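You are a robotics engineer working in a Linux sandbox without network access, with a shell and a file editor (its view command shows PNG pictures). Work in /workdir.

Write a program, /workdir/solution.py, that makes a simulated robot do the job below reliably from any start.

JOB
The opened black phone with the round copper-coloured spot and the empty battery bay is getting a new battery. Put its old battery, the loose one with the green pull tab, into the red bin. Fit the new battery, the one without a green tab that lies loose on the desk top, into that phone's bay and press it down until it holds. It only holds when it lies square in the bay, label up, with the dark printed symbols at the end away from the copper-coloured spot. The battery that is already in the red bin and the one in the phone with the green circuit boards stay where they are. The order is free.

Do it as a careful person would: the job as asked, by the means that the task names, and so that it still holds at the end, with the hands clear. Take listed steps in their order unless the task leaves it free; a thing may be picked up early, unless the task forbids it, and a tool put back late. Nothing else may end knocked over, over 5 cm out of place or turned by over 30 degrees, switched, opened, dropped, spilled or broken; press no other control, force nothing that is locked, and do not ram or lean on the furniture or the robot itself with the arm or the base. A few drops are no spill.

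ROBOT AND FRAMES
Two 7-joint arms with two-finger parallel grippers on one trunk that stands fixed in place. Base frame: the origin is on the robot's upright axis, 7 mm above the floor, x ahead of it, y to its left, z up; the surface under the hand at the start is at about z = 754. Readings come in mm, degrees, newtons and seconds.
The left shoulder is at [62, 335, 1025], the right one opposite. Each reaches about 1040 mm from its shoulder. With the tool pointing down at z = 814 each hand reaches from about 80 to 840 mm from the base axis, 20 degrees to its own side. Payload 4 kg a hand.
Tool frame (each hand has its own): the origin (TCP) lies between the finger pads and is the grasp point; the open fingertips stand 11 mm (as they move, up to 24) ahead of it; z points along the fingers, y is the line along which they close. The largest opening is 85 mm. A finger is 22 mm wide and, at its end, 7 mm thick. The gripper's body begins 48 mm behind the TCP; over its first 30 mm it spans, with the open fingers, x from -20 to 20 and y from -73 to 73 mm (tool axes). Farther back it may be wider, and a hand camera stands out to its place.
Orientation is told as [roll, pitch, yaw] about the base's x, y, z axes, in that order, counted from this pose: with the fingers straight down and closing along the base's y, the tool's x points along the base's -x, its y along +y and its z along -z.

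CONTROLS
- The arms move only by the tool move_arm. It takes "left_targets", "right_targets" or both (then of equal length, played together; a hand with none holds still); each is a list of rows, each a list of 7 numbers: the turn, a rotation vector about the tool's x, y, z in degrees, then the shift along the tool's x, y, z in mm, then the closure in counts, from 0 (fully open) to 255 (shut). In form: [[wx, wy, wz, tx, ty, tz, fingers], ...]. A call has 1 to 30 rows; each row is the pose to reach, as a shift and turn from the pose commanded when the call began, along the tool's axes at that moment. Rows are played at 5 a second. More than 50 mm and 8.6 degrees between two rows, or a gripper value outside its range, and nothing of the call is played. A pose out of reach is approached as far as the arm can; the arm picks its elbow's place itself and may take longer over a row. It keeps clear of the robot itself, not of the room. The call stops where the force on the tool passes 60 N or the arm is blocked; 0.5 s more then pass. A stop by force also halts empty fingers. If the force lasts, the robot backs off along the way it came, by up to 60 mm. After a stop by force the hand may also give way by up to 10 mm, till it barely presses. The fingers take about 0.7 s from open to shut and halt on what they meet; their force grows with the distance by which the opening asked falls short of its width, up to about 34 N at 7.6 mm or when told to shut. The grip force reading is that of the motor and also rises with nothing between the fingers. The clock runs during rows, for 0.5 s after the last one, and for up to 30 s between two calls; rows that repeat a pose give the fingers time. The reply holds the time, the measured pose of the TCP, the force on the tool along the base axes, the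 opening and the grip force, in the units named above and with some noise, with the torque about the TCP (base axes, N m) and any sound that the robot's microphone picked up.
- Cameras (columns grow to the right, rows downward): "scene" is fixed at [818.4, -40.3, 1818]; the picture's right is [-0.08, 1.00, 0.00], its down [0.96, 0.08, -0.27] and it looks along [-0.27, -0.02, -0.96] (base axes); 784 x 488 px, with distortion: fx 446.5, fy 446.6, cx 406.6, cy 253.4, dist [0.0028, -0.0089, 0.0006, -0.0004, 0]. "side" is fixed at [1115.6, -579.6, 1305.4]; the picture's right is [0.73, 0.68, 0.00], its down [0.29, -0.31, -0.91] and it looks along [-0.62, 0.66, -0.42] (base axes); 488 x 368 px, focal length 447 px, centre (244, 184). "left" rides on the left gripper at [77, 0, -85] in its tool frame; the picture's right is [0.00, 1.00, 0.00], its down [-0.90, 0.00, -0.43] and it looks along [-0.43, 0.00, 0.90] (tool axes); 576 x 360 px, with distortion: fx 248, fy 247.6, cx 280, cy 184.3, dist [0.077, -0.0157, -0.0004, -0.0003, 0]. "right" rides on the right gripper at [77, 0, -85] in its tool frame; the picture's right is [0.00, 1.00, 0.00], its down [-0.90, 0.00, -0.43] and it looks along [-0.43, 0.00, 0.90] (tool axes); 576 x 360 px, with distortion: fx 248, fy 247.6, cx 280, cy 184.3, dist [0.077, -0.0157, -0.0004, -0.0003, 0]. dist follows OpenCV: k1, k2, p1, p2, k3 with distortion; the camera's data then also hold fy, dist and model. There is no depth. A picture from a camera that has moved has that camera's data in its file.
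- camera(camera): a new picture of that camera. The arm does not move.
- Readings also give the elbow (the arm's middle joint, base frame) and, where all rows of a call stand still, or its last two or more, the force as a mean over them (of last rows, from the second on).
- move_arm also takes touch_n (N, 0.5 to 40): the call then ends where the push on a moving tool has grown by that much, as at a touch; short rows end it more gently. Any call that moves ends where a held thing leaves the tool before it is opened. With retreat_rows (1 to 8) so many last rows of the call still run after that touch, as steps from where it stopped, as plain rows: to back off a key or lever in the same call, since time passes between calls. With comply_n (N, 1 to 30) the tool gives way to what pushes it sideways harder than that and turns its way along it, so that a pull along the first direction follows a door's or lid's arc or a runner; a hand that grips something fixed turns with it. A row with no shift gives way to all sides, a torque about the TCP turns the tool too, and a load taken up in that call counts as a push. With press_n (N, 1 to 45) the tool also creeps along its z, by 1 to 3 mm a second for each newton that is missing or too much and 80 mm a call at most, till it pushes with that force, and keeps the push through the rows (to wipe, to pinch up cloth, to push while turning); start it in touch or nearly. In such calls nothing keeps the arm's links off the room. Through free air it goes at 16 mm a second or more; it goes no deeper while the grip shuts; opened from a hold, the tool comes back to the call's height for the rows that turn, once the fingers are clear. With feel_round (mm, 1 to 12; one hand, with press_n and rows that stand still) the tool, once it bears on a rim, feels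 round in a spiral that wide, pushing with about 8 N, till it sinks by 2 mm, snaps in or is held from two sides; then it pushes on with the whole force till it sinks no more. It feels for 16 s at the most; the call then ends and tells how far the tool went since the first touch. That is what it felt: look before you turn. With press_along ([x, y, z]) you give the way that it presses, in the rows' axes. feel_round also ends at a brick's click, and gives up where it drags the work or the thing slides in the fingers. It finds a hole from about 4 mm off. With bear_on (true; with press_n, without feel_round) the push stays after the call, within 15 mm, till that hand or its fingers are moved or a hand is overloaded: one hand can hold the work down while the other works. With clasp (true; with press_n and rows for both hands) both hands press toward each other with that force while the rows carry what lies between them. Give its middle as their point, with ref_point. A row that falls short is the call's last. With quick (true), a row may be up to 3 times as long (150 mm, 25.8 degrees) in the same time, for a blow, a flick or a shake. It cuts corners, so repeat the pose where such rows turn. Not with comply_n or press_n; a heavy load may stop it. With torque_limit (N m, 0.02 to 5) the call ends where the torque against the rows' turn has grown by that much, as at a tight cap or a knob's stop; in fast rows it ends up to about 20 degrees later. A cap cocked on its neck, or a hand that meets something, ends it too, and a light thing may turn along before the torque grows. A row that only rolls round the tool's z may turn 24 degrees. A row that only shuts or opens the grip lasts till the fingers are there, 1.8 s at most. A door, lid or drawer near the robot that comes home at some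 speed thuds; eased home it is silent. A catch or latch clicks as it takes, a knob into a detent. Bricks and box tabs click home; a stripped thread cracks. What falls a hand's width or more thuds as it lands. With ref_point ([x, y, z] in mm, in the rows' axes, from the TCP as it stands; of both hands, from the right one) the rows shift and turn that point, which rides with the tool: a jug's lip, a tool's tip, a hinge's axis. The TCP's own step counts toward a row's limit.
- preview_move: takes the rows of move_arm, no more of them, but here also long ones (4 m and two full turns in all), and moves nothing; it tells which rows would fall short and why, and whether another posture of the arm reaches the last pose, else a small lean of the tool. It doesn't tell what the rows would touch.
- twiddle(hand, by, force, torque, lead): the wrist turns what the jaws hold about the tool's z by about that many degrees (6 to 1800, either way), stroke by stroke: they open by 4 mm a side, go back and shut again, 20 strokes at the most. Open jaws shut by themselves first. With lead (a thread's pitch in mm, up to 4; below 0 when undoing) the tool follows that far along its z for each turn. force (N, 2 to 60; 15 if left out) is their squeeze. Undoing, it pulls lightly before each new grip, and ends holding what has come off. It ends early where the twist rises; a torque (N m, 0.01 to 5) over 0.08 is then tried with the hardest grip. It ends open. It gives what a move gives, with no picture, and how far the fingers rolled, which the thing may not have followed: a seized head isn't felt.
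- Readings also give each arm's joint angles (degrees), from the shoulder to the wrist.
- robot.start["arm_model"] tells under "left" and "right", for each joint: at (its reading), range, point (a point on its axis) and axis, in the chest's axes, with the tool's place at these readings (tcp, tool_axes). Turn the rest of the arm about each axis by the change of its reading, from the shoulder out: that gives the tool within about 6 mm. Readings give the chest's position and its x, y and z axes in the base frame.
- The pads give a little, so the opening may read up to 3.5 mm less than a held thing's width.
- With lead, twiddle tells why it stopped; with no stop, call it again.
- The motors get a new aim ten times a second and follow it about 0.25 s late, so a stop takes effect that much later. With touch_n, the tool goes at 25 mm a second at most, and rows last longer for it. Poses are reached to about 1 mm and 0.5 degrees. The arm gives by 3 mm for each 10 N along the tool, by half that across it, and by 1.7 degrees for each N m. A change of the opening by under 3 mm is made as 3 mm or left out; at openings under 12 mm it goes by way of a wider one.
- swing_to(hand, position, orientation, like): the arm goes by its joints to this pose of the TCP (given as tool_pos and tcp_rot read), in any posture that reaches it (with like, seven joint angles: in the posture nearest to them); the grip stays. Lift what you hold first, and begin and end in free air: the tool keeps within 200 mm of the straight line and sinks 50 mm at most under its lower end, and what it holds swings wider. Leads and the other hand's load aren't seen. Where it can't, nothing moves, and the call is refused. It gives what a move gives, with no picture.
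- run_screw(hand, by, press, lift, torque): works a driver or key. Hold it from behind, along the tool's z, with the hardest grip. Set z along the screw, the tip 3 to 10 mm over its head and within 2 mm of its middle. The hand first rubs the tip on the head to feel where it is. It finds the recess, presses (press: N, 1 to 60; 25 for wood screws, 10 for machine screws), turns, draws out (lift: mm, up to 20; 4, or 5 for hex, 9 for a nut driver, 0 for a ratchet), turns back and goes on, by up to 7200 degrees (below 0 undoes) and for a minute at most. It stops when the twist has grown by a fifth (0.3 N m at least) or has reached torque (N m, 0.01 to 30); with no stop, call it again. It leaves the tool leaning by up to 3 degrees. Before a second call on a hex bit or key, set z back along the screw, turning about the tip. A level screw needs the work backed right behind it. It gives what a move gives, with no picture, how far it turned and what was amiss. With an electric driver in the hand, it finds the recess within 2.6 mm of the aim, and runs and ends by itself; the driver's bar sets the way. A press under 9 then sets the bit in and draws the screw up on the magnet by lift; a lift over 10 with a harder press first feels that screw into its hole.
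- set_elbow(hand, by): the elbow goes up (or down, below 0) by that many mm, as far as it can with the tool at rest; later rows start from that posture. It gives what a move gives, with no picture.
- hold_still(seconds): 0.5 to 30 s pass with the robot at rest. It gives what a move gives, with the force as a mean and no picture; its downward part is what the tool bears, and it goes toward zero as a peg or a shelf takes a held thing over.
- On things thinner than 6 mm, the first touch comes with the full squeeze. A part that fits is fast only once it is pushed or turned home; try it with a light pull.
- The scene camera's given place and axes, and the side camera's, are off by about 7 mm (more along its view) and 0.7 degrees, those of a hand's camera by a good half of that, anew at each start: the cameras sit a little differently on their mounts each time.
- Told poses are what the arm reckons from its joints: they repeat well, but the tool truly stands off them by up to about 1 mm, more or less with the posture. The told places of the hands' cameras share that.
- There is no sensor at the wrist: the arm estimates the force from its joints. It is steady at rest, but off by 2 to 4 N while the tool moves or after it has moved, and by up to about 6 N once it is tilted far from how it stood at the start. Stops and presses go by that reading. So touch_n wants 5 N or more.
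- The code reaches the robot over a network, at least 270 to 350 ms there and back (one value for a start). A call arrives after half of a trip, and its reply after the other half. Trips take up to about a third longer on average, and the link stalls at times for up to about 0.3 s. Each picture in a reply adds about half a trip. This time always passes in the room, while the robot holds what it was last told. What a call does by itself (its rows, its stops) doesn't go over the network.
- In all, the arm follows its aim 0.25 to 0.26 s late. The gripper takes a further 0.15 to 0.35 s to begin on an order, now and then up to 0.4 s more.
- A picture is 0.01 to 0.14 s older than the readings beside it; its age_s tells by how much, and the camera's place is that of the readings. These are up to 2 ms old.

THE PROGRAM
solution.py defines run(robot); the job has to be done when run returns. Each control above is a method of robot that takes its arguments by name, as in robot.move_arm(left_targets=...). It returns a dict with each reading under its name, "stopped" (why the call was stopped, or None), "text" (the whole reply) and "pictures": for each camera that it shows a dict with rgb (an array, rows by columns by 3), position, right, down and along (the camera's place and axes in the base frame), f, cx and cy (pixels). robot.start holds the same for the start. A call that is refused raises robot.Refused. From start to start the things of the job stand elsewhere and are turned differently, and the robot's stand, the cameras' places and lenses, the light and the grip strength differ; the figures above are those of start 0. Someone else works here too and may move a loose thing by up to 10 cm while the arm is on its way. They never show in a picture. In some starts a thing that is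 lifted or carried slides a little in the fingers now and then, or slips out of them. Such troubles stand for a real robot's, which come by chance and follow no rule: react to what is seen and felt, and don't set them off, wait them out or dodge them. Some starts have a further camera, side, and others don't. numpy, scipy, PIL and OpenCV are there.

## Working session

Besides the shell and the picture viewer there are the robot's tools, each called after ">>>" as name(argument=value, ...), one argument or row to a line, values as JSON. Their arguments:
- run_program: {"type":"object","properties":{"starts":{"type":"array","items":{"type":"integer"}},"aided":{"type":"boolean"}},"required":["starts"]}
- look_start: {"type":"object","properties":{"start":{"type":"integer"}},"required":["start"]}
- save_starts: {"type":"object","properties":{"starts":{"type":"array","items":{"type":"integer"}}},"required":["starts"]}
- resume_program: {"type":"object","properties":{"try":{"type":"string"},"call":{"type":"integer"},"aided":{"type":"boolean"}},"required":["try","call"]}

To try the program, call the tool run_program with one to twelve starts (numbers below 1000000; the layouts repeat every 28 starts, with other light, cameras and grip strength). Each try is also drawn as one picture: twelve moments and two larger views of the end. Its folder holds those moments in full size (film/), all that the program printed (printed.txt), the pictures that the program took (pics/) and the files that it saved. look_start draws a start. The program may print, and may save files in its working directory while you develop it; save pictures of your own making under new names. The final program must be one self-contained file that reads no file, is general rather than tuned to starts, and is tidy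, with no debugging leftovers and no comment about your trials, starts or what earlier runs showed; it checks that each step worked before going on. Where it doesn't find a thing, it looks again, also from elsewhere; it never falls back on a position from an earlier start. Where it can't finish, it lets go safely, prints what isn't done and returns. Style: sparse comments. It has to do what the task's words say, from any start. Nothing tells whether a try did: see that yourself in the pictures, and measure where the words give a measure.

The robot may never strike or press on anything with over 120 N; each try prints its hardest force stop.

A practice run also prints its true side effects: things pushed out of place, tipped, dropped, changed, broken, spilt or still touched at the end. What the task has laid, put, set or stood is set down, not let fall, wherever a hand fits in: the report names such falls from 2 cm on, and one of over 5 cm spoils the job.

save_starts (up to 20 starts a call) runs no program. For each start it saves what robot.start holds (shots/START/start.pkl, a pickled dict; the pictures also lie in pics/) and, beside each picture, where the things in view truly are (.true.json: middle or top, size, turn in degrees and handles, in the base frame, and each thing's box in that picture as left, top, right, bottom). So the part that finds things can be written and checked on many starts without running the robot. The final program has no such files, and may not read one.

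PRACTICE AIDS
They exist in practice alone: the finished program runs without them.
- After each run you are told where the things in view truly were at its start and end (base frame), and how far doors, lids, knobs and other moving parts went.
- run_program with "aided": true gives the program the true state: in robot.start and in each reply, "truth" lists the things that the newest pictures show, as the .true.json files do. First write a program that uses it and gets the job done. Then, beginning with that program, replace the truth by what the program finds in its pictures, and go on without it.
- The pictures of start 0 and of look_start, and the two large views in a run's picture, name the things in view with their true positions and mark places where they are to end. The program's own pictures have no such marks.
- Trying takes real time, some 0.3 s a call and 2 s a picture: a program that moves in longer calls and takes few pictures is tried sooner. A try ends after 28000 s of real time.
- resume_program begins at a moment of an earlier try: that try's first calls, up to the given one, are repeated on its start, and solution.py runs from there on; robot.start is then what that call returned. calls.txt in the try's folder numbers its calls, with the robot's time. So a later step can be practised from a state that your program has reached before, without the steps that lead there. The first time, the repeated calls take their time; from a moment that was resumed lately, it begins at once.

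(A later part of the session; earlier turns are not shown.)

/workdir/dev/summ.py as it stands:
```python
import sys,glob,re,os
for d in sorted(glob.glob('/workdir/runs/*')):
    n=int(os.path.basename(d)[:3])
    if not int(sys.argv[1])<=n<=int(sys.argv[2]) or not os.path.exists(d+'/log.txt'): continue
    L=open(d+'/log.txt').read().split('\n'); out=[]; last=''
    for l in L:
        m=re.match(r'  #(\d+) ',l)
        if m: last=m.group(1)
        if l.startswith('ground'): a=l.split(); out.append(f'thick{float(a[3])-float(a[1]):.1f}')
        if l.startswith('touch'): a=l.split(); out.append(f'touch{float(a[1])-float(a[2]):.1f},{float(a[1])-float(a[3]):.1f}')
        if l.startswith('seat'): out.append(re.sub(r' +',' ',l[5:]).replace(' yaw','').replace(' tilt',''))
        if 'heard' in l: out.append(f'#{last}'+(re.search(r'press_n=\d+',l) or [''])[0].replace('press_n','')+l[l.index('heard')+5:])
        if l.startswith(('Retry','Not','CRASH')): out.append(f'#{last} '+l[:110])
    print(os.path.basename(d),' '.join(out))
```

>>> run_program(
  starts=[1,2,3,4,5,6],
  aided=true,
)

```text
start 1: the program ran to its end; ended at 214 s after 122 calls; force stops 0; side effects: none; picture: runs/010_start1/film.png
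truly, at the start (base frame, mm): green-tab battery middle [513.0, 133.0, 759.0], turned -93.0 degrees; red battery bin middle [819.0, -92.0, 821.0], turned -94.0 degrees; opened black phone middle [389.0, 6.0, 762.0], turned -33.0 degrees; needle cap middle [491.0, -284.0, 874.0], turned -93.0 degrees; spirit bottle cap middle [597.0, 216.0, 862.0], turned -93.0 degrees; board cover middle [419.0, 52.0, 765.0], turned -33.0 degrees; steel tweezers middle [392.0, -211.0, 764.0], turned -71.0 degrees; needle bottle middle [491.0, -284.0, 811.0], turned -93.0 degrees; tweezer leg middle [386.0, -218.0, 764.0], turned to -0.0 degrees (shut 0.0, open 4.0); flat pry tool middle [374.0, -258.0, 761.0], turned -67.0 degrees; grey back shell middle [416.0, -115.0, 763.0], turned -81.0 degrees
truly, at the end (base frame, mm): green-tab battery middle [782.0, -110.0, 764.0], turned 56.0 degrees; red battery bin middle [819.0, -92.0, 821.0], turned -93.0 degrees; opened black phone middle [390.0, 6.0, 762.0], turned -33.0 degrees; needle cap middle [491.0, -284.0, 874.0], turned -93.0 degrees; needle bottle middle [491.0, -284.0, 811.0], turned -93.0 degrees; white phone plug middle [362.0, 302.0, 759.0], turned 90.0 degrees; wipe sachet middle [372.0, -330.0, 760.0], turned -92.0 degrees; glue tube middle [366.0, -381.0, 764.0], turned -96.0 degrees; flat pry tool middle [374.0, -258.0, 761.0], turned -67.0 degrees; orange toothbrush middle [444.0, -311.0, 769.0], turned 85.0 degrees; tweezer leg middle [386.0, -218.0, 764.0], turned to -0.0 degrees (shut 0.0, open 4.0); steel tweezers middle [392.0, -211.0, 764.0], turned -71.0 degrees; spirit bottle cap middle [597.0, 216.0, 862.0], turned -93.0 degrees; grey phone case middle [447.0, 348.0, 761.0], turned -88.0 degrees;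 cased phone middle [434.0, 240.0, 761.0], turned -105.0 degrees; blue opening pick middle [447.0, -335.0, 760.0], turned 107.0 degrees
truly, parts that move: tweezer leg turns from 0 (shut) to 4 (open) degrees: -0 at the start, -0 to -0 on the way, -0 at the end; left mouse button slides from 0 (shut) to 1 (open) mm: -0 at the start, -0 to -0 on the way, -0 at the end; green battery pull tab turns from 0 (shut) to 150 (open) degrees: 7.9 at the start, 7.2 to 7.9 on the way, 7.2 at the end; precision screwdriver swivel cap turns from 0 (shut) to 360 (open) degrees: -0 at the start, -0 to -0 on the way, -0 at the end; phone side key slides from 0 (shut) to 1 (open) mm: -0 at the start, -0 to -0 on the way, -0 at the end; pad plus key slides from 0 (shut) to 2 (open) mm: -0 at the start, -0 to -0 on the way, -0 at the end; pad Enter key slides from 0 (shut) to 2 (open) mm: -0 at the start, -0 to -0 on the way, -0 at the end; pad minus key slides from 0 (shut) to 2 (open) mm: -0 at the start, -0 to -0 on the way, -0 at the end

start 2: the program ran to its end; ended at 312 s after 176 calls; force stops 0; side effects: none; picture: runs/010_start2/film.png
truly, at the start (base frame, mm): green-tab battery middle [535.0, 158.0, 755.0], turned -87.0 degrees; red battery bin middle [860.0, -38.0, 817.0], turned -88.0 degrees; opened black phone middle [423.0, 19.0, 758.0], turned -27.0 degrees; needle cap middle [551.0, -260.0, 870.0], turned -87.0 degrees; spirit bottle cap middle [610.0, 248.0, 858.0], turned -87.0 degrees; board cover middle [448.0, 68.0, 761.0], turned -27.0 degrees; cased phone middle [446.0, 257.0, 757.0], turned -100.0 degrees; green battery pull tab middle [543.0, 134.0, 758.0], turned to 7.9 degrees (shut 0.0, open 150.0); glass spirit bottle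 middle [610.0, 248.0, 807.0], turned -87.0 degrees; needle bottle middle [551.0, -260.0, 807.0], turned -87.0 degrees; steel tweezers middle [446.0, -196.0, 760.0], turned -65.0 degrees; tweezer leg middle [441.0, -204.0, 760.0], turned to -0.0 degrees (shut 0.0, open 4.0); flat pry tool middle [433.0, -245.0, 757.0], turned -61.0 degrees; precision screwdriver middle [523.0, 5.0, 761.0], turned -59.0 degrees; white phone plug middle [369.0, 312.0, 755.0], turned 96.0 degrees; grey back shell middle [461.0, -98.0, 759.0], turned -75.0 degrees
truly, at the end (base frame, mm): green-tab battery middle [692.0, -16.0, 764.0], turned -83.0 degrees; red battery bin middle [860.0, -38.0, 817.0], turned -88.0 degrees; opened black phone middle [423.0, 19.0, 758.0], turned -27.0 degrees; needle cap middle [551.0, -260.0, 870.0], turned -87.0 degrees; white phone plug middle [369.0, 312.0, 755.0], turned 96.0 degrees; spirit bottle cap middle [610.0, 248.0, 858.0], turned -87.0 degrees; wipe sachet middle [438.0, -317.0, 756.0], turned -86.0 degrees; glue tube middle [436.0, -368.0, 760.0], turned -90.0 degrees; cased phone middle [446.0, 257.0, 757.0], turned -100.0 degrees; grey phone case middle [449.0, 366.0, 757.0], turned -82.0 degrees; flat pry tool middle [433.0, -245.0, 757.0], turned -61.0 degrees; needle bottle middle [551.0, -260.0, 807.0], turned -87.0 degrees; tweezer leg middle [441.0, -204.0, 760.0], turned to -0.0 degrees (shut 0.0, open 4.0); steel tweezers middle [446.0, -196.0, 760.0], turned -65.0 degrees; orange toothbrush middle [507.0, -291.0, 765.0], turned 91.0 degrees; blue opening pick middle [512.0, -314.0, 756.0], turned 113.0 degrees
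truly, parts that move: green battery pull tab turns from 0 (shut) to 150 (open) degrees: 7.9 at the start, 2.2 to 7.9 on the way, 2.2 at the end; tweezer leg turns from 0 (shut) to 4 (open) degrees: -0 at the start, -0 to -0 on the way, -0 at the end; precision screwdriver swivel cap turns from 0 (shut) to 360 (open) degrees: -0 at the start, -0 to -0 on the way, -0 at the end; phone side key slides from 0 (shut) to 1 (open) mm: -0 at the start, -0 to -0 on the way, -0 at the end; pad Enter key slides from 0 (shut) to 2 (open) mm: -0 at the start, -0 to -0 on the way, -0 at the end; pad dot key slides from 0 (shut) to 2 (open) mm: -0 at the start, -0 to -0 on the way, -0 at the end; pad 3 key slides from 0 (shut) to 2 (open) mm: -0 at the start, -0 to -0 on the way, -0 at the end; board holder jaw slides from 0 (shut) to 26 (open) mm: -0 at the start, -0 to -0 on the way, -0 at the end
Retry: the old battery has slipped
Retry: the old battery has slipped
Retry: 'old' is no longer where it was seen
Not done: the old battery is not in the bin: 'old' is no longer where it was seen
Retry: the new battery has slipped
Retry: the fingers missed the new battery
Retry: the fingers missed the new battery
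Not done: the new battery is not fitted: the fingers missed the new battery

start 3: the program ran to its end; ended at 218 s after 125 calls; force stops 0; side effects: none; picture: runs/010_start3/film.png
truly, at the start (base frame, mm): green-tab battery middle [497.0, 156.0, 759.0], turned -92.0 degrees; red battery bin middle [805.0, -66.0, 821.0], turned -93.0 degrees; opened black phone middle [374.0, 27.0, 762.0], turned -32.0 degrees; needle cap middle [478.0, -261.0, 874.0], turned -92.0 degrees; needle bottle middle [478.0, -261.0, 811.0], turned -92.0 degrees; tweezer leg middle [373.0, -197.0, 764.0], turned to -0.0 degrees (shut 0.0, open 4.0); steel tweezers middle [378.0, -189.0, 764.0], turned -70.0 degrees; flat pry tool middle [361.0, -237.0, 761.0], turned -66.0 degrees; orange toothbrush middle [432.0, -289.0, 769.0], turned 86.0 degrees; grey back shell middle [402.0, -93.0, 763.0], turned -80.0 degrees; silicone repair mat middle [456.0, -111.0, 759.0], turned -92.0 degrees; blue opening pick middle [435.0, -313.0, 760.0], turned 108.0 degrees; wipe sachet middle [360.0, -309.0, 760.0], turned -91.0 degrees; earpiece speaker middle [530.0, -195.0, 760.0], turned -93.0 degrees; earpiece speaker middle [532.0, -143.0, 760.0], turned -98.0 degrees; board holder jaw middle [590.0, -274.0, 785.0], slid to -0.0 (shut 0.0, open 26.0)
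truly, at the end (base frame, mm): green-tab battery middle [765.0, -83.0, 765.0], turned 57.0 degrees; red battery bin middle [805.0, -67.0, 821.0], turned -93.0 degrees; opened black phone middle [375.0, 28.0, 762.0], turned -32.0 degrees; needle cap middle [478.0, -261.0, 874.0], turned -92.0 degrees; needle bottle middle [478.0, -261.0, 811.0], turned -92.0 degrees; spirit bottle cap middle [580.0, 240.0, 862.0], turned -92.0 degrees; wipe sachet middle [360.0, -309.0, 760.0], turned -91.0 degrees; glue tube middle [354.0, -360.0, 764.0], turned -95.0 degrees; white phone plug middle [345.0, 324.0, 759.0], turned 91.0 degrees; orange toothbrush middle [432.0, -289.0, 769.0], turned 86.0 degrees; flat pry tool middle [361.0, -237.0, 761.0], turned -66.0 degrees; cased phone middle [417.0, 262.0, 761.0], turned -104.0 degrees; blue opening pick middle [435.0, -313.0, 760.0], turned 108.0 degrees; grey phone case middle [429.0, 370.0, 761.0], turned -87.0 degrees; tweezer leg middle [373.0, -197.0, 764.0], turned to -0.0 degrees (shut 0.0, open 4.0); steel tweezers middle [378.0, -189.0, 764.0], turned -70.0 degrees
truly, parts that move: tweezer leg turns from 0 (shut) to 4 (open) degrees: -0 at the start, -0 to -0 on the way, -0 at the end; board holder jaw slides from 0 (shut) to 26 (open) mm: -0 at the start, -0 to -0 on the way, -0 at the end; precision screwdriver swivel cap turns from 0 (shut) to 360 (open) degrees: -0 at the start, -0 to -0 on the way, -0 at the end; green battery pull tab turns from 0 (shut) to 150 (open) degrees: 7.9 at the start, 7 to 7.9 on the way, 7 at the end; phone side key slides from 0 (shut) to 1 (open) mm: -0 at the start, -0 to -0 on the way, -0 at the end; pad Enter key slides from 0 (shut) to 2 (open) mm: -0 at the start, -0 to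 -0 on the way, -0 at the end; pad plus key slides from 0 (shut) to 2 (open) mm: -0 at the start, -0 to -0 on the way, -0 at the end; pad minus key slides from 0 (shut) to 2 (open) mm: -0 at the start, -0 to -0 on the way, -0 at the end

start 4: the program ran to its end; ended at 218 s after 121 calls; force stops 0; side effects: none; picture: runs/010_start4/film.png
truly, at the start (base frame, mm): green-tab battery middle [514.0, 200.0, 766.0], turned -87.0 degrees; red battery bin middle [839.0, 3.0, 829.0], turned -88.0 degrees; opened black phone middle [402.0, 62.0, 770.0], turned -28.0 degrees; needle cap middle [529.0, -218.0, 882.0], turned -87.0 degrees; spirit bottle cap middle [590.0, 290.0, 869.0], turned -87.0 degrees; steel tweezers middle [424.0, -154.0, 771.0], turned -65.0 degrees; tweezer leg middle [419.0, -161.0, 771.0], turned to -0.0 degrees (shut 0.0, open 4.0); needle bottle middle [529.0, -218.0, 818.0], turned -87.0 degrees; flat pry tool middle [410.0, -202.0, 768.0], turned -61.0 degrees; cased phone middle [425.0, 299.0, 769.0], turned -100.0 degrees; glass spirit bottle middle [590.0, 290.0, 818.0], turned -87.0 degrees; grey back shell middle [439.0, -56.0, 771.0], turned -75.0 degrees; board cover middle [427.0, 110.0, 773.0], turned -28.0 degrees; speaker cover middle [371.0, 2.0, 773.0], turned -28.0 degrees; green battery pull tab middle [522.0, 177.0, 770.0], turned to 7.9 degrees (shut 0.0, open 150.0); wipe sachet middle [415.0, -274.0, 768.0], turned -86.0 degrees
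truly, at the end (base frame, mm): green-tab battery middle [801.0, -14.0, 772.0], turned 61.0 degrees; red battery bin middle [839.0, 3.0, 829.0], turned -88.0 degrees; opened black phone middle [403.0, 63.0, 770.0], turned -28.0 degrees; needle cap middle [529.0, -218.0, 882.0], turned -87.0 degrees; spirit bottle cap middle [590.0, 290.0, 869.0], turned -87.0 degrees; glue tube middle [414.0, -325.0, 771.0], turned -90.0 degrees; white phone plug middle [349.0, 355.0, 767.0], turned 95.0 degrees; wipe sachet middle [415.0, -274.0, 768.0], turned -86.0 degrees; cased phone middle [425.0, 299.0, 769.0], turned -100.0 degrees; lamp boom middle [345.0, -656.0, 1251.0], turned to 100.0 degrees (shut 0.0, open 100.0); needle bottle middle [529.0, -218.0, 818.0], turned -87.0 degrees; heat plate dial middle [399.0, -493.0, 802.0], turned to 0.0 degrees (shut 0.0, open 240.0); grey phone case middle [429.0, 408.0, 769.0], turned -83.0 degrees; flat pry tool middle [410.0, -202.0, 768.0], turned -61.0 degrees; orange toothbrush middle [485.0, -249.0, 777.0], turned 91.0 degrees; blue opening pick middle [490.0, -272.0, 767.0], turned 113.0 degrees
truly, parts that move: tweezer leg turns from 0 (shut) to 4 (open) degrees: -0 at the start, -0 to -0 on the way, -0 at the end; green battery pull tab turns from 0 (shut) to 150 (open) degrees: 7.9 at the start, 7 to 7.9 on the way, 7 at the end; lamp boom turns from 0 (shut) to 100 (open) degrees: 100 at the start, 100 to 100 on the way, 100 at the end; heat plate dial turns from 0 (shut) to 240 (open) degrees: 0 at the start, 0 to 0 on the way, 0 at the end; precision screwdriver swivel cap turns from 0 (shut) to 360 (open) degrees: -0 at the start, -0 to -0 on the way, -0 at the end; phone side key slides from 0 (shut) to 1 (open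) mm: -0 at the start, -0 to -0 on the way, -0 at the end; pad plus key slides from 0 (shut) to 2 (open) mm: -0 at the start, -0 to -0 on the way, -0 at the end; pad Enter key slides from 0 (shut) to 2 (open) mm: -0 at the start, -0 to -0 on the way, -0 at the end

start 5: the program ran to its end; ended at 244 s after 132 calls; force stops 0; side effects: none; picture: runs/010_start5/film.png
truly, at the start (base frame, mm): green-tab battery middle [487.0, 116.0, 760.0], turned -94.0 degrees; red battery bin middle [788.0, -115.0, 823.0], turned -95.0 degrees; opened black phone middle [361.0, -9.0, 764.0], turned -34.0 degrees; needle cap middle [456.0, -301.0, 875.0], turned -94.0 degrees; spirit bottle cap middle [572.0, 197.0, 863.0], turned -94.0 degrees; board cover middle [391.0, 36.0, 767.0], turned -34.0 degrees; grey back shell middle [384.0, -130.0, 764.0], turned -82.0 degrees; cased phone middle [410.0, 224.0, 763.0], turned -106.0 degrees; needle bottle middle [456.0, -301.0, 812.0], turned -94.0 degrees; speaker cover middle [322.0, -66.0, 767.0], turned -34.0 degrees; steel tweezers middle [358.0, -226.0, 765.0], turned -72.0 degrees; tweezer leg middle [352.0, -233.0, 765.0], turned to -0.0 degrees (shut 0.0, open 4.0); SIM card middle [402.0, -63.0, 761.0], turned -39.0 degrees; glass spirit bottle middle [572.0, 197.0, 812.0], turned -94.0 degrees; green battery pull tab middle [493.0, 92.0, 763.0], turned to 7.9 degrees (shut 0.0, open 150.0); silicone repair mat middle [439.0, -149.0, 761.0], turned -94.0 degrees
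truly, at the end (base frame, mm): green-tab battery middle [751.0, -132.0, 768.0], turned 55.0 degrees; red battery bin middle [788.0, -115.0, 823.0], turned -95.0 degrees; opened black phone middle [361.0, -9.0, 764.0], turned -34.0 degrees; needle cap middle [456.0, -301.0, 875.0], turned -94.0 degrees; needle bottle middle [456.0, -301.0, 812.0], turned -94.0 degrees; spirit bottle cap middle [572.0, 197.0, 863.0], turned -94.0 degrees; orange toothbrush middle [409.0, -327.0, 771.0], turned 84.0 degrees; white phone plug middle [340.0, 288.0, 760.0], turned 89.0 degrees; flat pry tool middle [340.0, -273.0, 762.0], turned -68.0 degrees; wipe sachet middle [336.0, -344.0, 761.0], turned -93.0 degrees; tweezer leg middle [352.0, -233.0, 765.0], turned to -0.0 degrees (shut 0.0, open 4.0); steel tweezers middle [358.0, -226.0, 765.0], turned -72.0 degrees; grey phone case middle [425.0, 332.0, 763.0], turned -89.0 degrees; glue tube middle [329.0, -395.0, 765.0], turned -97.0 degrees; blue opening pick middle [411.0, -351.0, 761.0], turned 106.0 degrees; cased phone middle [410.0, 224.0, 763.0], turned -106.0 degrees
truly, parts that move: tweezer leg turns from 0 (shut) to 4 (open) degrees: -0 at the start, -0 to -0 on the way, -0 at the end; green battery pull tab turns from 0 (shut) to 150 (open) degrees: 7.9 at the start, 6.3 to 7.9 on the way, 6.3 at the end; precision screwdriver swivel cap turns from 0 (shut) to 360 (open) degrees: -0 at the start, -0 to -0 on the way, -0 at the end; phone side key slides from 0 (shut) to 1 (open) mm: -0 at the start, -0 to -0 on the way, -0 at the end; pad Enter key slides from 0 (shut) to 2 (open) mm: -0 at the start, -0 to -0 on the way, -0 at the end; pad plus key slides from 0 (shut) to 2 (open) mm: -0 at the start, -0 to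 -0 on the way, -0 at the end; pad minus key slides from 0 (shut) to 2 (open) mm: -0 at the start, -0 to -0 on the way, -0 at the end; pad 3 key slides from 0 (shut) to 2 (open) mm: -0 at the start, -0 to -0 on the way, -0 at the end

start 6: the program ran to its end; ended at 302 s after 174 calls; force stops 0; side effects: none; picture: runs/010_start6/film.png
truly, at the start (base frame, mm): green-tab battery middle [502.0, 183.0, 757.0], turned -90.0 degrees; red battery bin middle [820.0, -25.0, 819.0], turned -91.0 degrees; opened black phone middle [385.0, 49.0, 761.0], turned -30.0 degrees; needle cap middle [501.0, -235.0, 872.0], turned -90.0 degrees; spirit bottle cap middle [581.0, 270.0, 860.0], turned -90.0 degrees; needle bottle middle [501.0, -235.0, 809.0], turned -90.0 degrees; tweezer leg middle [393.0, -174.0, 762.0], turned to -0.0 degrees (shut 0.0, open 4.0); steel tweezers middle [399.0, -167.0, 762.0], turned -68.0 degrees; flat pry tool middle [384.0, -215.0, 759.0], turned -64.0 degrees; orange toothbrush middle [456.0, -264.0, 767.0], turned 88.0 degrees; glass spirit bottle middle [581.0, 270.0, 809.0], turned -90.0 degrees; board cover middle [412.0, 97.0, 763.0], turned -30.0 degrees; cased phone middle [417.0, 286.0, 759.0], turned -102.0 degrees; green battery pull tab middle [510.0, 159.0, 760.0], turned to 7.9 degrees (shut 0.0, open 150.0); wipe sachet middle [386.0, -287.0, 758.0], turned -89.0 degrees; blue opening pick middle [460.0, -288.0, 758.0], turned 110.0 degrees
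truly, at the end (base frame, mm): green-tab battery middle [786.0, -42.0, 765.0], turned 59.0 degrees; red battery bin middle [819.0, -25.0, 819.0], turned -91.0 degrees; opened black phone middle [385.0, 50.0, 761.0], turned -30.0 degrees; needle cap middle [501.0, -235.0, 872.0], turned -90.0 degrees; spirit bottle cap middle [581.0, 270.0, 860.0], turned -90.0 degrees; glue tube middle [382.0, -338.0, 762.0], turned -93.0 degrees; needle bottle middle [501.0, -235.0, 809.0], turned -90.0 degrees; wipe sachet middle [386.0, -287.0, 758.0], turned -89.0 degrees; white phone plug middle [343.0, 344.0, 757.0], turned 93.0 degrees; cased phone middle [417.0, 286.0, 759.0], turned -102.0 degrees; lamp boom middle [301.0, -666.0, 1242.0], turned to 100.0 degrees (shut 0.0, open 100.0); orange toothbrush middle [456.0, -264.0, 767.0], turned 88.0 degrees; flat pry tool middle [384.0, -215.0, 759.0], turned -64.0 degrees; grey phone case middle [425.0, 394.0, 759.0], turned -85.0 degrees; blue opening pick middle [460.0, -288.0, 758.0], turned 110.0 degrees; tweezer leg middle [393.0, -174.0, 762.0], turned to -0.0 degrees (shut 0.0, open 4.0)
truly, parts that move: tweezer leg turns from 0 (shut) to 4 (open) degrees: -0 at the start, -0 to -0 on the way, -0 at the end; green battery pull tab turns from 0 (shut) to 150 (open) degrees: 7.9 at the start, 6.9 to 7.9 on the way, 6.9 at the end; lamp boom turns from 0 (shut) to 100 (open) degrees: 100 at the start, 100 to 100 on the way, 100 at the end; precision screwdriver swivel cap turns from 0 (shut) to 360 (open) degrees: -0 at the start, -0 to -0 on the way, -0 at the end; phone side key slides from 0 (shut) to 1 (open) mm: -0 at the start, -0 to -0 on the way, -0 at the end; pad plus key slides from 0 (shut) to 2 (open)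 mm: -0 at the start, -0 to -0 on the way, -0 at the end; pad Enter key slides from 0 (shut) to 2 (open) mm: -0 at the start, -0 to -0 on the way, -0 at the end; pad minus key slides from 0 (shut) to 2 (open) mm: -0 at the start, -0 to -0 on the way, -0 at the end
Retry: the bin is no longer where it was seen
Retry: the old battery is not seen in the bin
```

```bash
cd /workdir; python3 dev/summ.py 10 99
```

```text
010_start1 thick3.6 thick3.8 <[-0.04 -0.01 0.56] -0.43 0.1> touch0.6,1.1 #116=12: snap <[ 0.08 0.04 -0.54] -0.45 0.2>
010_start2 thick4.0 #36 Retry: the old battery has slipped thick4.0 #64: thud stopped in row 14 (left hand): the held thing left the tool; the commanded pose is now the measured one #64 Retry: the old battery has slipped #69 Retry: 'old' is no longer where it was seen #72 Not done: the old battery is not in the bin: 'old' is no longer where it was seen thick3.4 #115 Retry: the new battery has slipped thick1.3 #145 Retry: the fingers missed the new battery thick-0.2 #172 Retry: the fingers missed the new battery #174 Not done: the new battery is not fitted: the fingers missed the new battery
010_start3 thick2.7 thick4.0 <[ 0.06 -0.22 0.52] 0.24 0.1> touch-0.1,0.4 #119=22: snap <[ 0.23 0.06 -0.65] 0.17 0.1>
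010_start4 thick4.8 thick3.9 <[ 0.45 -0.01 0.47] -0.16 0.3> touch0.3,0.8 #115=22: snap <[ 0.11 0.05 -0.59] -0.12 0.3>
010_start5 thick4.2 thick3.8 <[-0.09 0.03 0.59] 0.58 0.1> touch-0.3,0.3 #126=12: snap <[ 0.21 -0.05 -0.62] 0.53 0.4>
010_start6 thick2.6 #46 Retry: the bin is no longer where it was seen #70 Retry: the old battery is not seen in the bin thick2.7 thick3.1 <[0.26 0.1 0.57] -0.23 0.3> touch1.0,1.6 #168=12: snap <[ 0.17 0.03 -0.58] -0.27 0.4>
```

```bash
cd /workdir/dev; ls -la . ../runs; wc -l p*.py; cat p0_geometry.py
```

```text
.:
total 164
drwxr-xr-x 2 agent agent  4096 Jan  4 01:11 .
drwxr-xr-x 7 agent agent  4096 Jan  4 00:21 ..
-rw-r--r-- 1 agent agent  1652 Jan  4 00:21 base.py
-rwxr-xr-x 1 agent agent   155 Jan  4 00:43 build.sh
-rw-r--r-- 1 agent agent  2739 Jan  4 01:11 debug.py
-rw-r--r-- 1 agent agent  1597 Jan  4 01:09 dv.py
-rw-r--r-- 1 agent agent  1068 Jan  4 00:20 geo.py
-rw-r--r-- 1 agent agent   646 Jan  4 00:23 mont.py
-rw-r--r-- 1 agent agent  7220 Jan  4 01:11 p0_geometry.py
-rw-r--r-- 1 agent agent 13662 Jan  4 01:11 p1_vision.py
-rw-r--r-- 1 agent agent  6682 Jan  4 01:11 p2_hand.py
-rw-r--r-- 1 agent agent 14682 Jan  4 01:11 p3_job.py
-rwxr-xr-x 1 agent agent   212 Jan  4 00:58 show.sh
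-rw-r--r-- 1 agent agent 42246 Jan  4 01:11 sol.py
-rw-r--r-- 1 agent agent   935 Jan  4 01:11 summ.py
-rw-r--r-- 1 agent agent   901 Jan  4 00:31 t_cal.py
-rw-r--r-- 1 agent agent  1385 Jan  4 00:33 t_det.py
-rw-r--r-- 1 agent agent  1380 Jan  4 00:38 t_det2.py
-rw-r--r-- 1 agent agent  1423 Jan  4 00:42 t_det3.py
-rw-r--r-- 1 agent agent   760 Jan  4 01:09 t_dim.py
-rw-r--r-- 1 agent agent   981 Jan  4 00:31 t_m.py
-rw-r--r-- 1 agent agent   615 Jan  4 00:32 t_m2.py
-rw-r--r-- 1 agent agent   911 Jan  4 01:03 x1.py

../runs:
total 60
drwxr-xr-x 15 agent agent 4096 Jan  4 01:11 .
drwxr-xr-x  7 agent agent 4096 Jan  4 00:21 ..
drwxr-xr-x  4 agent agent 4096 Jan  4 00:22 002_start0
drwxr-xr-x  4 agent agent 4096 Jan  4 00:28 003_start0
drwxr-xr-x  4 agent agent 4096 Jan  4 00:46 005_start0
drwxr-xr-x  4 agent agent 4096 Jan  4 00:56 006_start0
drwxr-xr-x  3 agent agent 4096 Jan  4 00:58 007_start0
drwxr-xr-x  4 agent agent 4096 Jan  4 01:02 008_start0
drwxr-xr-x  4 agent agent 4096 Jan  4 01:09 009_start0
drwxr-xr-x  4 agent agent 4096 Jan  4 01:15 010_start1
drwxr-xr-x  4 agent agent 4096 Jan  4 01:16 010_start2
drwxr-xr-x  4 agent agent 4096 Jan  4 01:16 010_start3
drwxr-xr-x  4 agent agent 4096 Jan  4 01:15 010_start4
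drwxr-xr-x  4 agent agent 4096 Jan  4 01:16 010_start5
drwxr-xr-x  4 agent agent 4096 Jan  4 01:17 010_start6
  184 p0_geometry.py
  281 p1_vision.py
  142 p2_hand.py
  343 p3_job.py
  950 total
"""Swap a phone's battery: the old one goes into the red bin, the new one into the phone's bay."""
import cv2
import numpy as np
from scipy.ndimage import gaussian_filter1d, map_coordinates
from scipy.optimize import least_squares
from scipy.spatial.transform import Rotation

UP = np.array([0.0, 0.0, 1.0])
TOOL_DOWN = np.diag([-1.0, 1.0, -1.0])
NOMINAL_DESK = 760.0


class Trouble(Exception):
    """A step did not work."""


# ---------------------------------------------------------------- geometry

def turn(vector):
    return Rotation.from_rotvec(np.asarray(vector, float), degrees=True).as_matrix()


def turn_vector(matrix):
    return Rotation.from_matrix(matrix).as_rotvec(degrees=True)


def wrap(angle):
    return (angle + 180.0) % 360.0 - 180.0


def heading(vector):
    return float(np.degrees(np.arctan2(vector[1], vector[0])))


class Pose:
    def __init__(self, p=(0, 0, 0), R=None):
        self.p = np.array(p, float)
        self.R = np.eye(3) if R is None else R

    @staticmethod
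    def flat(x, y, z, yaw):
        return Pose((x, y, z), turn(UP * yaw))

    def __matmul__(self, other):
        return Pose(self(other.p), self.R @ other.R)

    def __call__(self, points):
        return np.asarray(points, float) @ self.R.T + self.p

    def inverse(self):
        return Pose(-self.R.T @ self.p, self.R.T)

    def shifted(self, by):
        return Pose(self.p + by, self.R)

    def at_height(self, z):
        return Pose((self.p[0], self.p[1], z), self.R)

    @property
    def yaw(self):
        return heading(self.R[:, 0])

    @property
    def tilt(self):
        return float(np.degrees(np.arccos(min(1.0, abs(self.R[2, 2])))))


class View:
    """A picture with its camera; mount corrects the camera's told place."""

    def __init__(self, picture, mount=None):
        axes = np.column_stack([picture[k] for k in ("right", "down", "along")])
        self.told = Pose(picture["position"], Rotation.from_matrix(axes).as_matrix())
        self.pose = self.told @ (mount or Pose())
        self.rgb = np.ascontiguousarray(picture["rgb"], np.uint8)
        self.focal = np.array([picture["f"], picture.get("fy", picture["f"])], float)
        self.centre = np.array([picture["cx"], picture["cy"]], float)
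        self.dist = np.array(picture.get("dist", np.zeros(5)), float)
        self.clear = np.ones(self.rgb.shape[:2], np.uint8)

    def _distort(self, xy):
        k1, k2, p1, p2, k3 = self.dist
        x, y = xy[..., 0], xy[..., 1]
        r = np.minimum(x * x + y * y, 3.0)
        gain = 1 + r * (k1 + r * (k2 + r * k3))
        return np.stack([x * gain + 2 * p1 * x * y + p2 * (r + 2 * x * x),
                         y * gain + 2 * p2 * x * y + p1 * (r + 2 * y * y)], -1)

    def project(self, points):
        local = self.pose.inverse()(points)
        xy = np.clip(local[..., :2] / np.maximum(local[..., 2:], 1e-3), -4, 4)
        return self._distort(xy) * self.focal + self.centre

    def undistort(self, pixels):
        seen = (np.asarray(pixels, float) - self.centre) / self.focal
        xy = seen.copy()
        for _ in range(10):
            xy += seen - self._distort(xy)
        return xy

    def sees(self, points):
        uv = self.project(points)
        return map_coordinates(self.clear, [uv[..., 1], uv[..., 0]], order=0) > 0

    def sample(self, points, image=None):
        """Colours at a 2D array of points, and which of them are in clear view."""
        uv = self.project(points).astype(np.float32)
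        colours = cv2.remap(self.rgb if image is None else image, uv, None, cv2.INTER_LINEAR,
                            borderMode=cv2.BORDER_REPLICATE)
        return colours, cv2.remap(self.clear, uv, None, cv2.INTER_NEAREST) > 0


def grid(pose, half_x, half_y, step):
    """Points of a pose's xy plane; rows run along its x, columns along its y."""
    nx, ny = int(half_x / step), int(half_y / step)
    x, y = np.meshgrid(np.arange(-nx, nx + 1) * step, np.arange(-ny, ny + 1) * step, indexing="ij")
    return pose(np.stack([x, y, np.zeros_like(x)], -1))


# ---------------------------------------------------------------- hand camera calibration

def local_contrast(rgb, valid):
    grey = np.log(rgb.astype(np.float32).mean(-1) + 25)
    weight = valid.astype(np.float32)
    mean = cv2.GaussianBlur(grey * weight, (0, 0), 9) / (cv2.GaussianBlur(weight, (0, 0), 9) + 1e-4)
    detail = cv2.GaussianBlur((grey - mean) * weight, (0, 0), 0.9)
    return np.clip(128 + 130 * detail, 0, 255).astype(np.uint8)


def track_desk(views, plane):
    """Follows desk features from the first view into the others; gives rays and which are seen."""
    points = grid(plane, 220, 280, 1.0)
    images, masks = [], []
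    for view in views:
        rgb, valid = view.sample(points)
        images.append(local_contrast(rgb, valid))
        masks.append(cv2.erode(valid.astype(np.uint8), np.ones((17, 17), np.uint8), borderValue=0))
    corners = cv2.goodFeaturesToTrack(images[0], 600, 0.01, 7, mask=masks[0], blockSize=7)
    if corners is None:
        raise Trouble("the hand camera shows no features")
    rays, seen = [], []
    for view, image, mask in zip(views, images, masks):
        flow = dict(winSize=(15, 15), maxLevel=2)
        there, ok, _ = cv2.calcOpticalFlowPyrLK(images[0], image, corners, None, **flow)
        back, ok_back, _ = cv2.calcOpticalFlowPyrLK(image, images[0], there, None, **flow)
        at = there[:, 0, ::-1].T
        good = (ok & ok_back).ravel() > 0
        good &= np.linalg.norm(back - corners, axis=-1).ravel() < 0.5
        seen.append(good & (map_coordinates(mask, at, order=0) > 0))
        spots = np.stack([map_coordinates(points[..., k], at, order=1, mode="nearest") for k in range(3)], -1)
        rays.append(view.undistort(view.project(spots)))
    return np.array(rays), np.array(seen)


def calibrate(views, plane):
    """Finds the correction of a hand camera's mount from views of the desk."""
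    rays, seen = track_desk(views, plane)

    def misses(x):
        poses = [view.told @ Pose(x[:3], turn(x[3:])) for view in views]
        normal, target = 1e-9 * np.eye(3), 0
        for pose, xy, ok in zip(poses, rays, seen):
            d = np.column_stack([xy, np.ones(len(xy))]) @ pose.R.T
            d /= np.linalg.norm(d, axis=1, keepdims=True)
            across = (np.eye(3) - d[:, :, None] * d[:, None, :]) * ok[:, None, None]
            normal, target = normal + across, target + across @ pose.p
        points = np.linalg.solve(normal, target[..., None])[..., 0]
        local = np.array([pose.inverse()(points) for pose in poses])
        return (local[..., :2] / local[..., 2:] - rays) * seen[..., None] * views[0].focal

    def residuals(x):
        return np.concatenate([misses(x)[seen].ravel(), x[:3] / 8, x[3:]])

    x = np.zeros(6)
    for limit in (2.5, 1.2, 0.8, 0.8):
        enough = seen.sum(0) >= 3
        if enough.sum() < 30:
            raise Trouble("too few desk features to calibrate the hand camera")
        rays, seen = rays[:, enough], seen[:, enough]
        x = least_squares(residuals, x, loss="soft_l1", f_scale=0.4, max_nfev=15).x
        seen = seen & (np.linalg.norm(misses(x), axis=-1) < limit)
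    return Pose(x[:3], turn(x[3:]))
```

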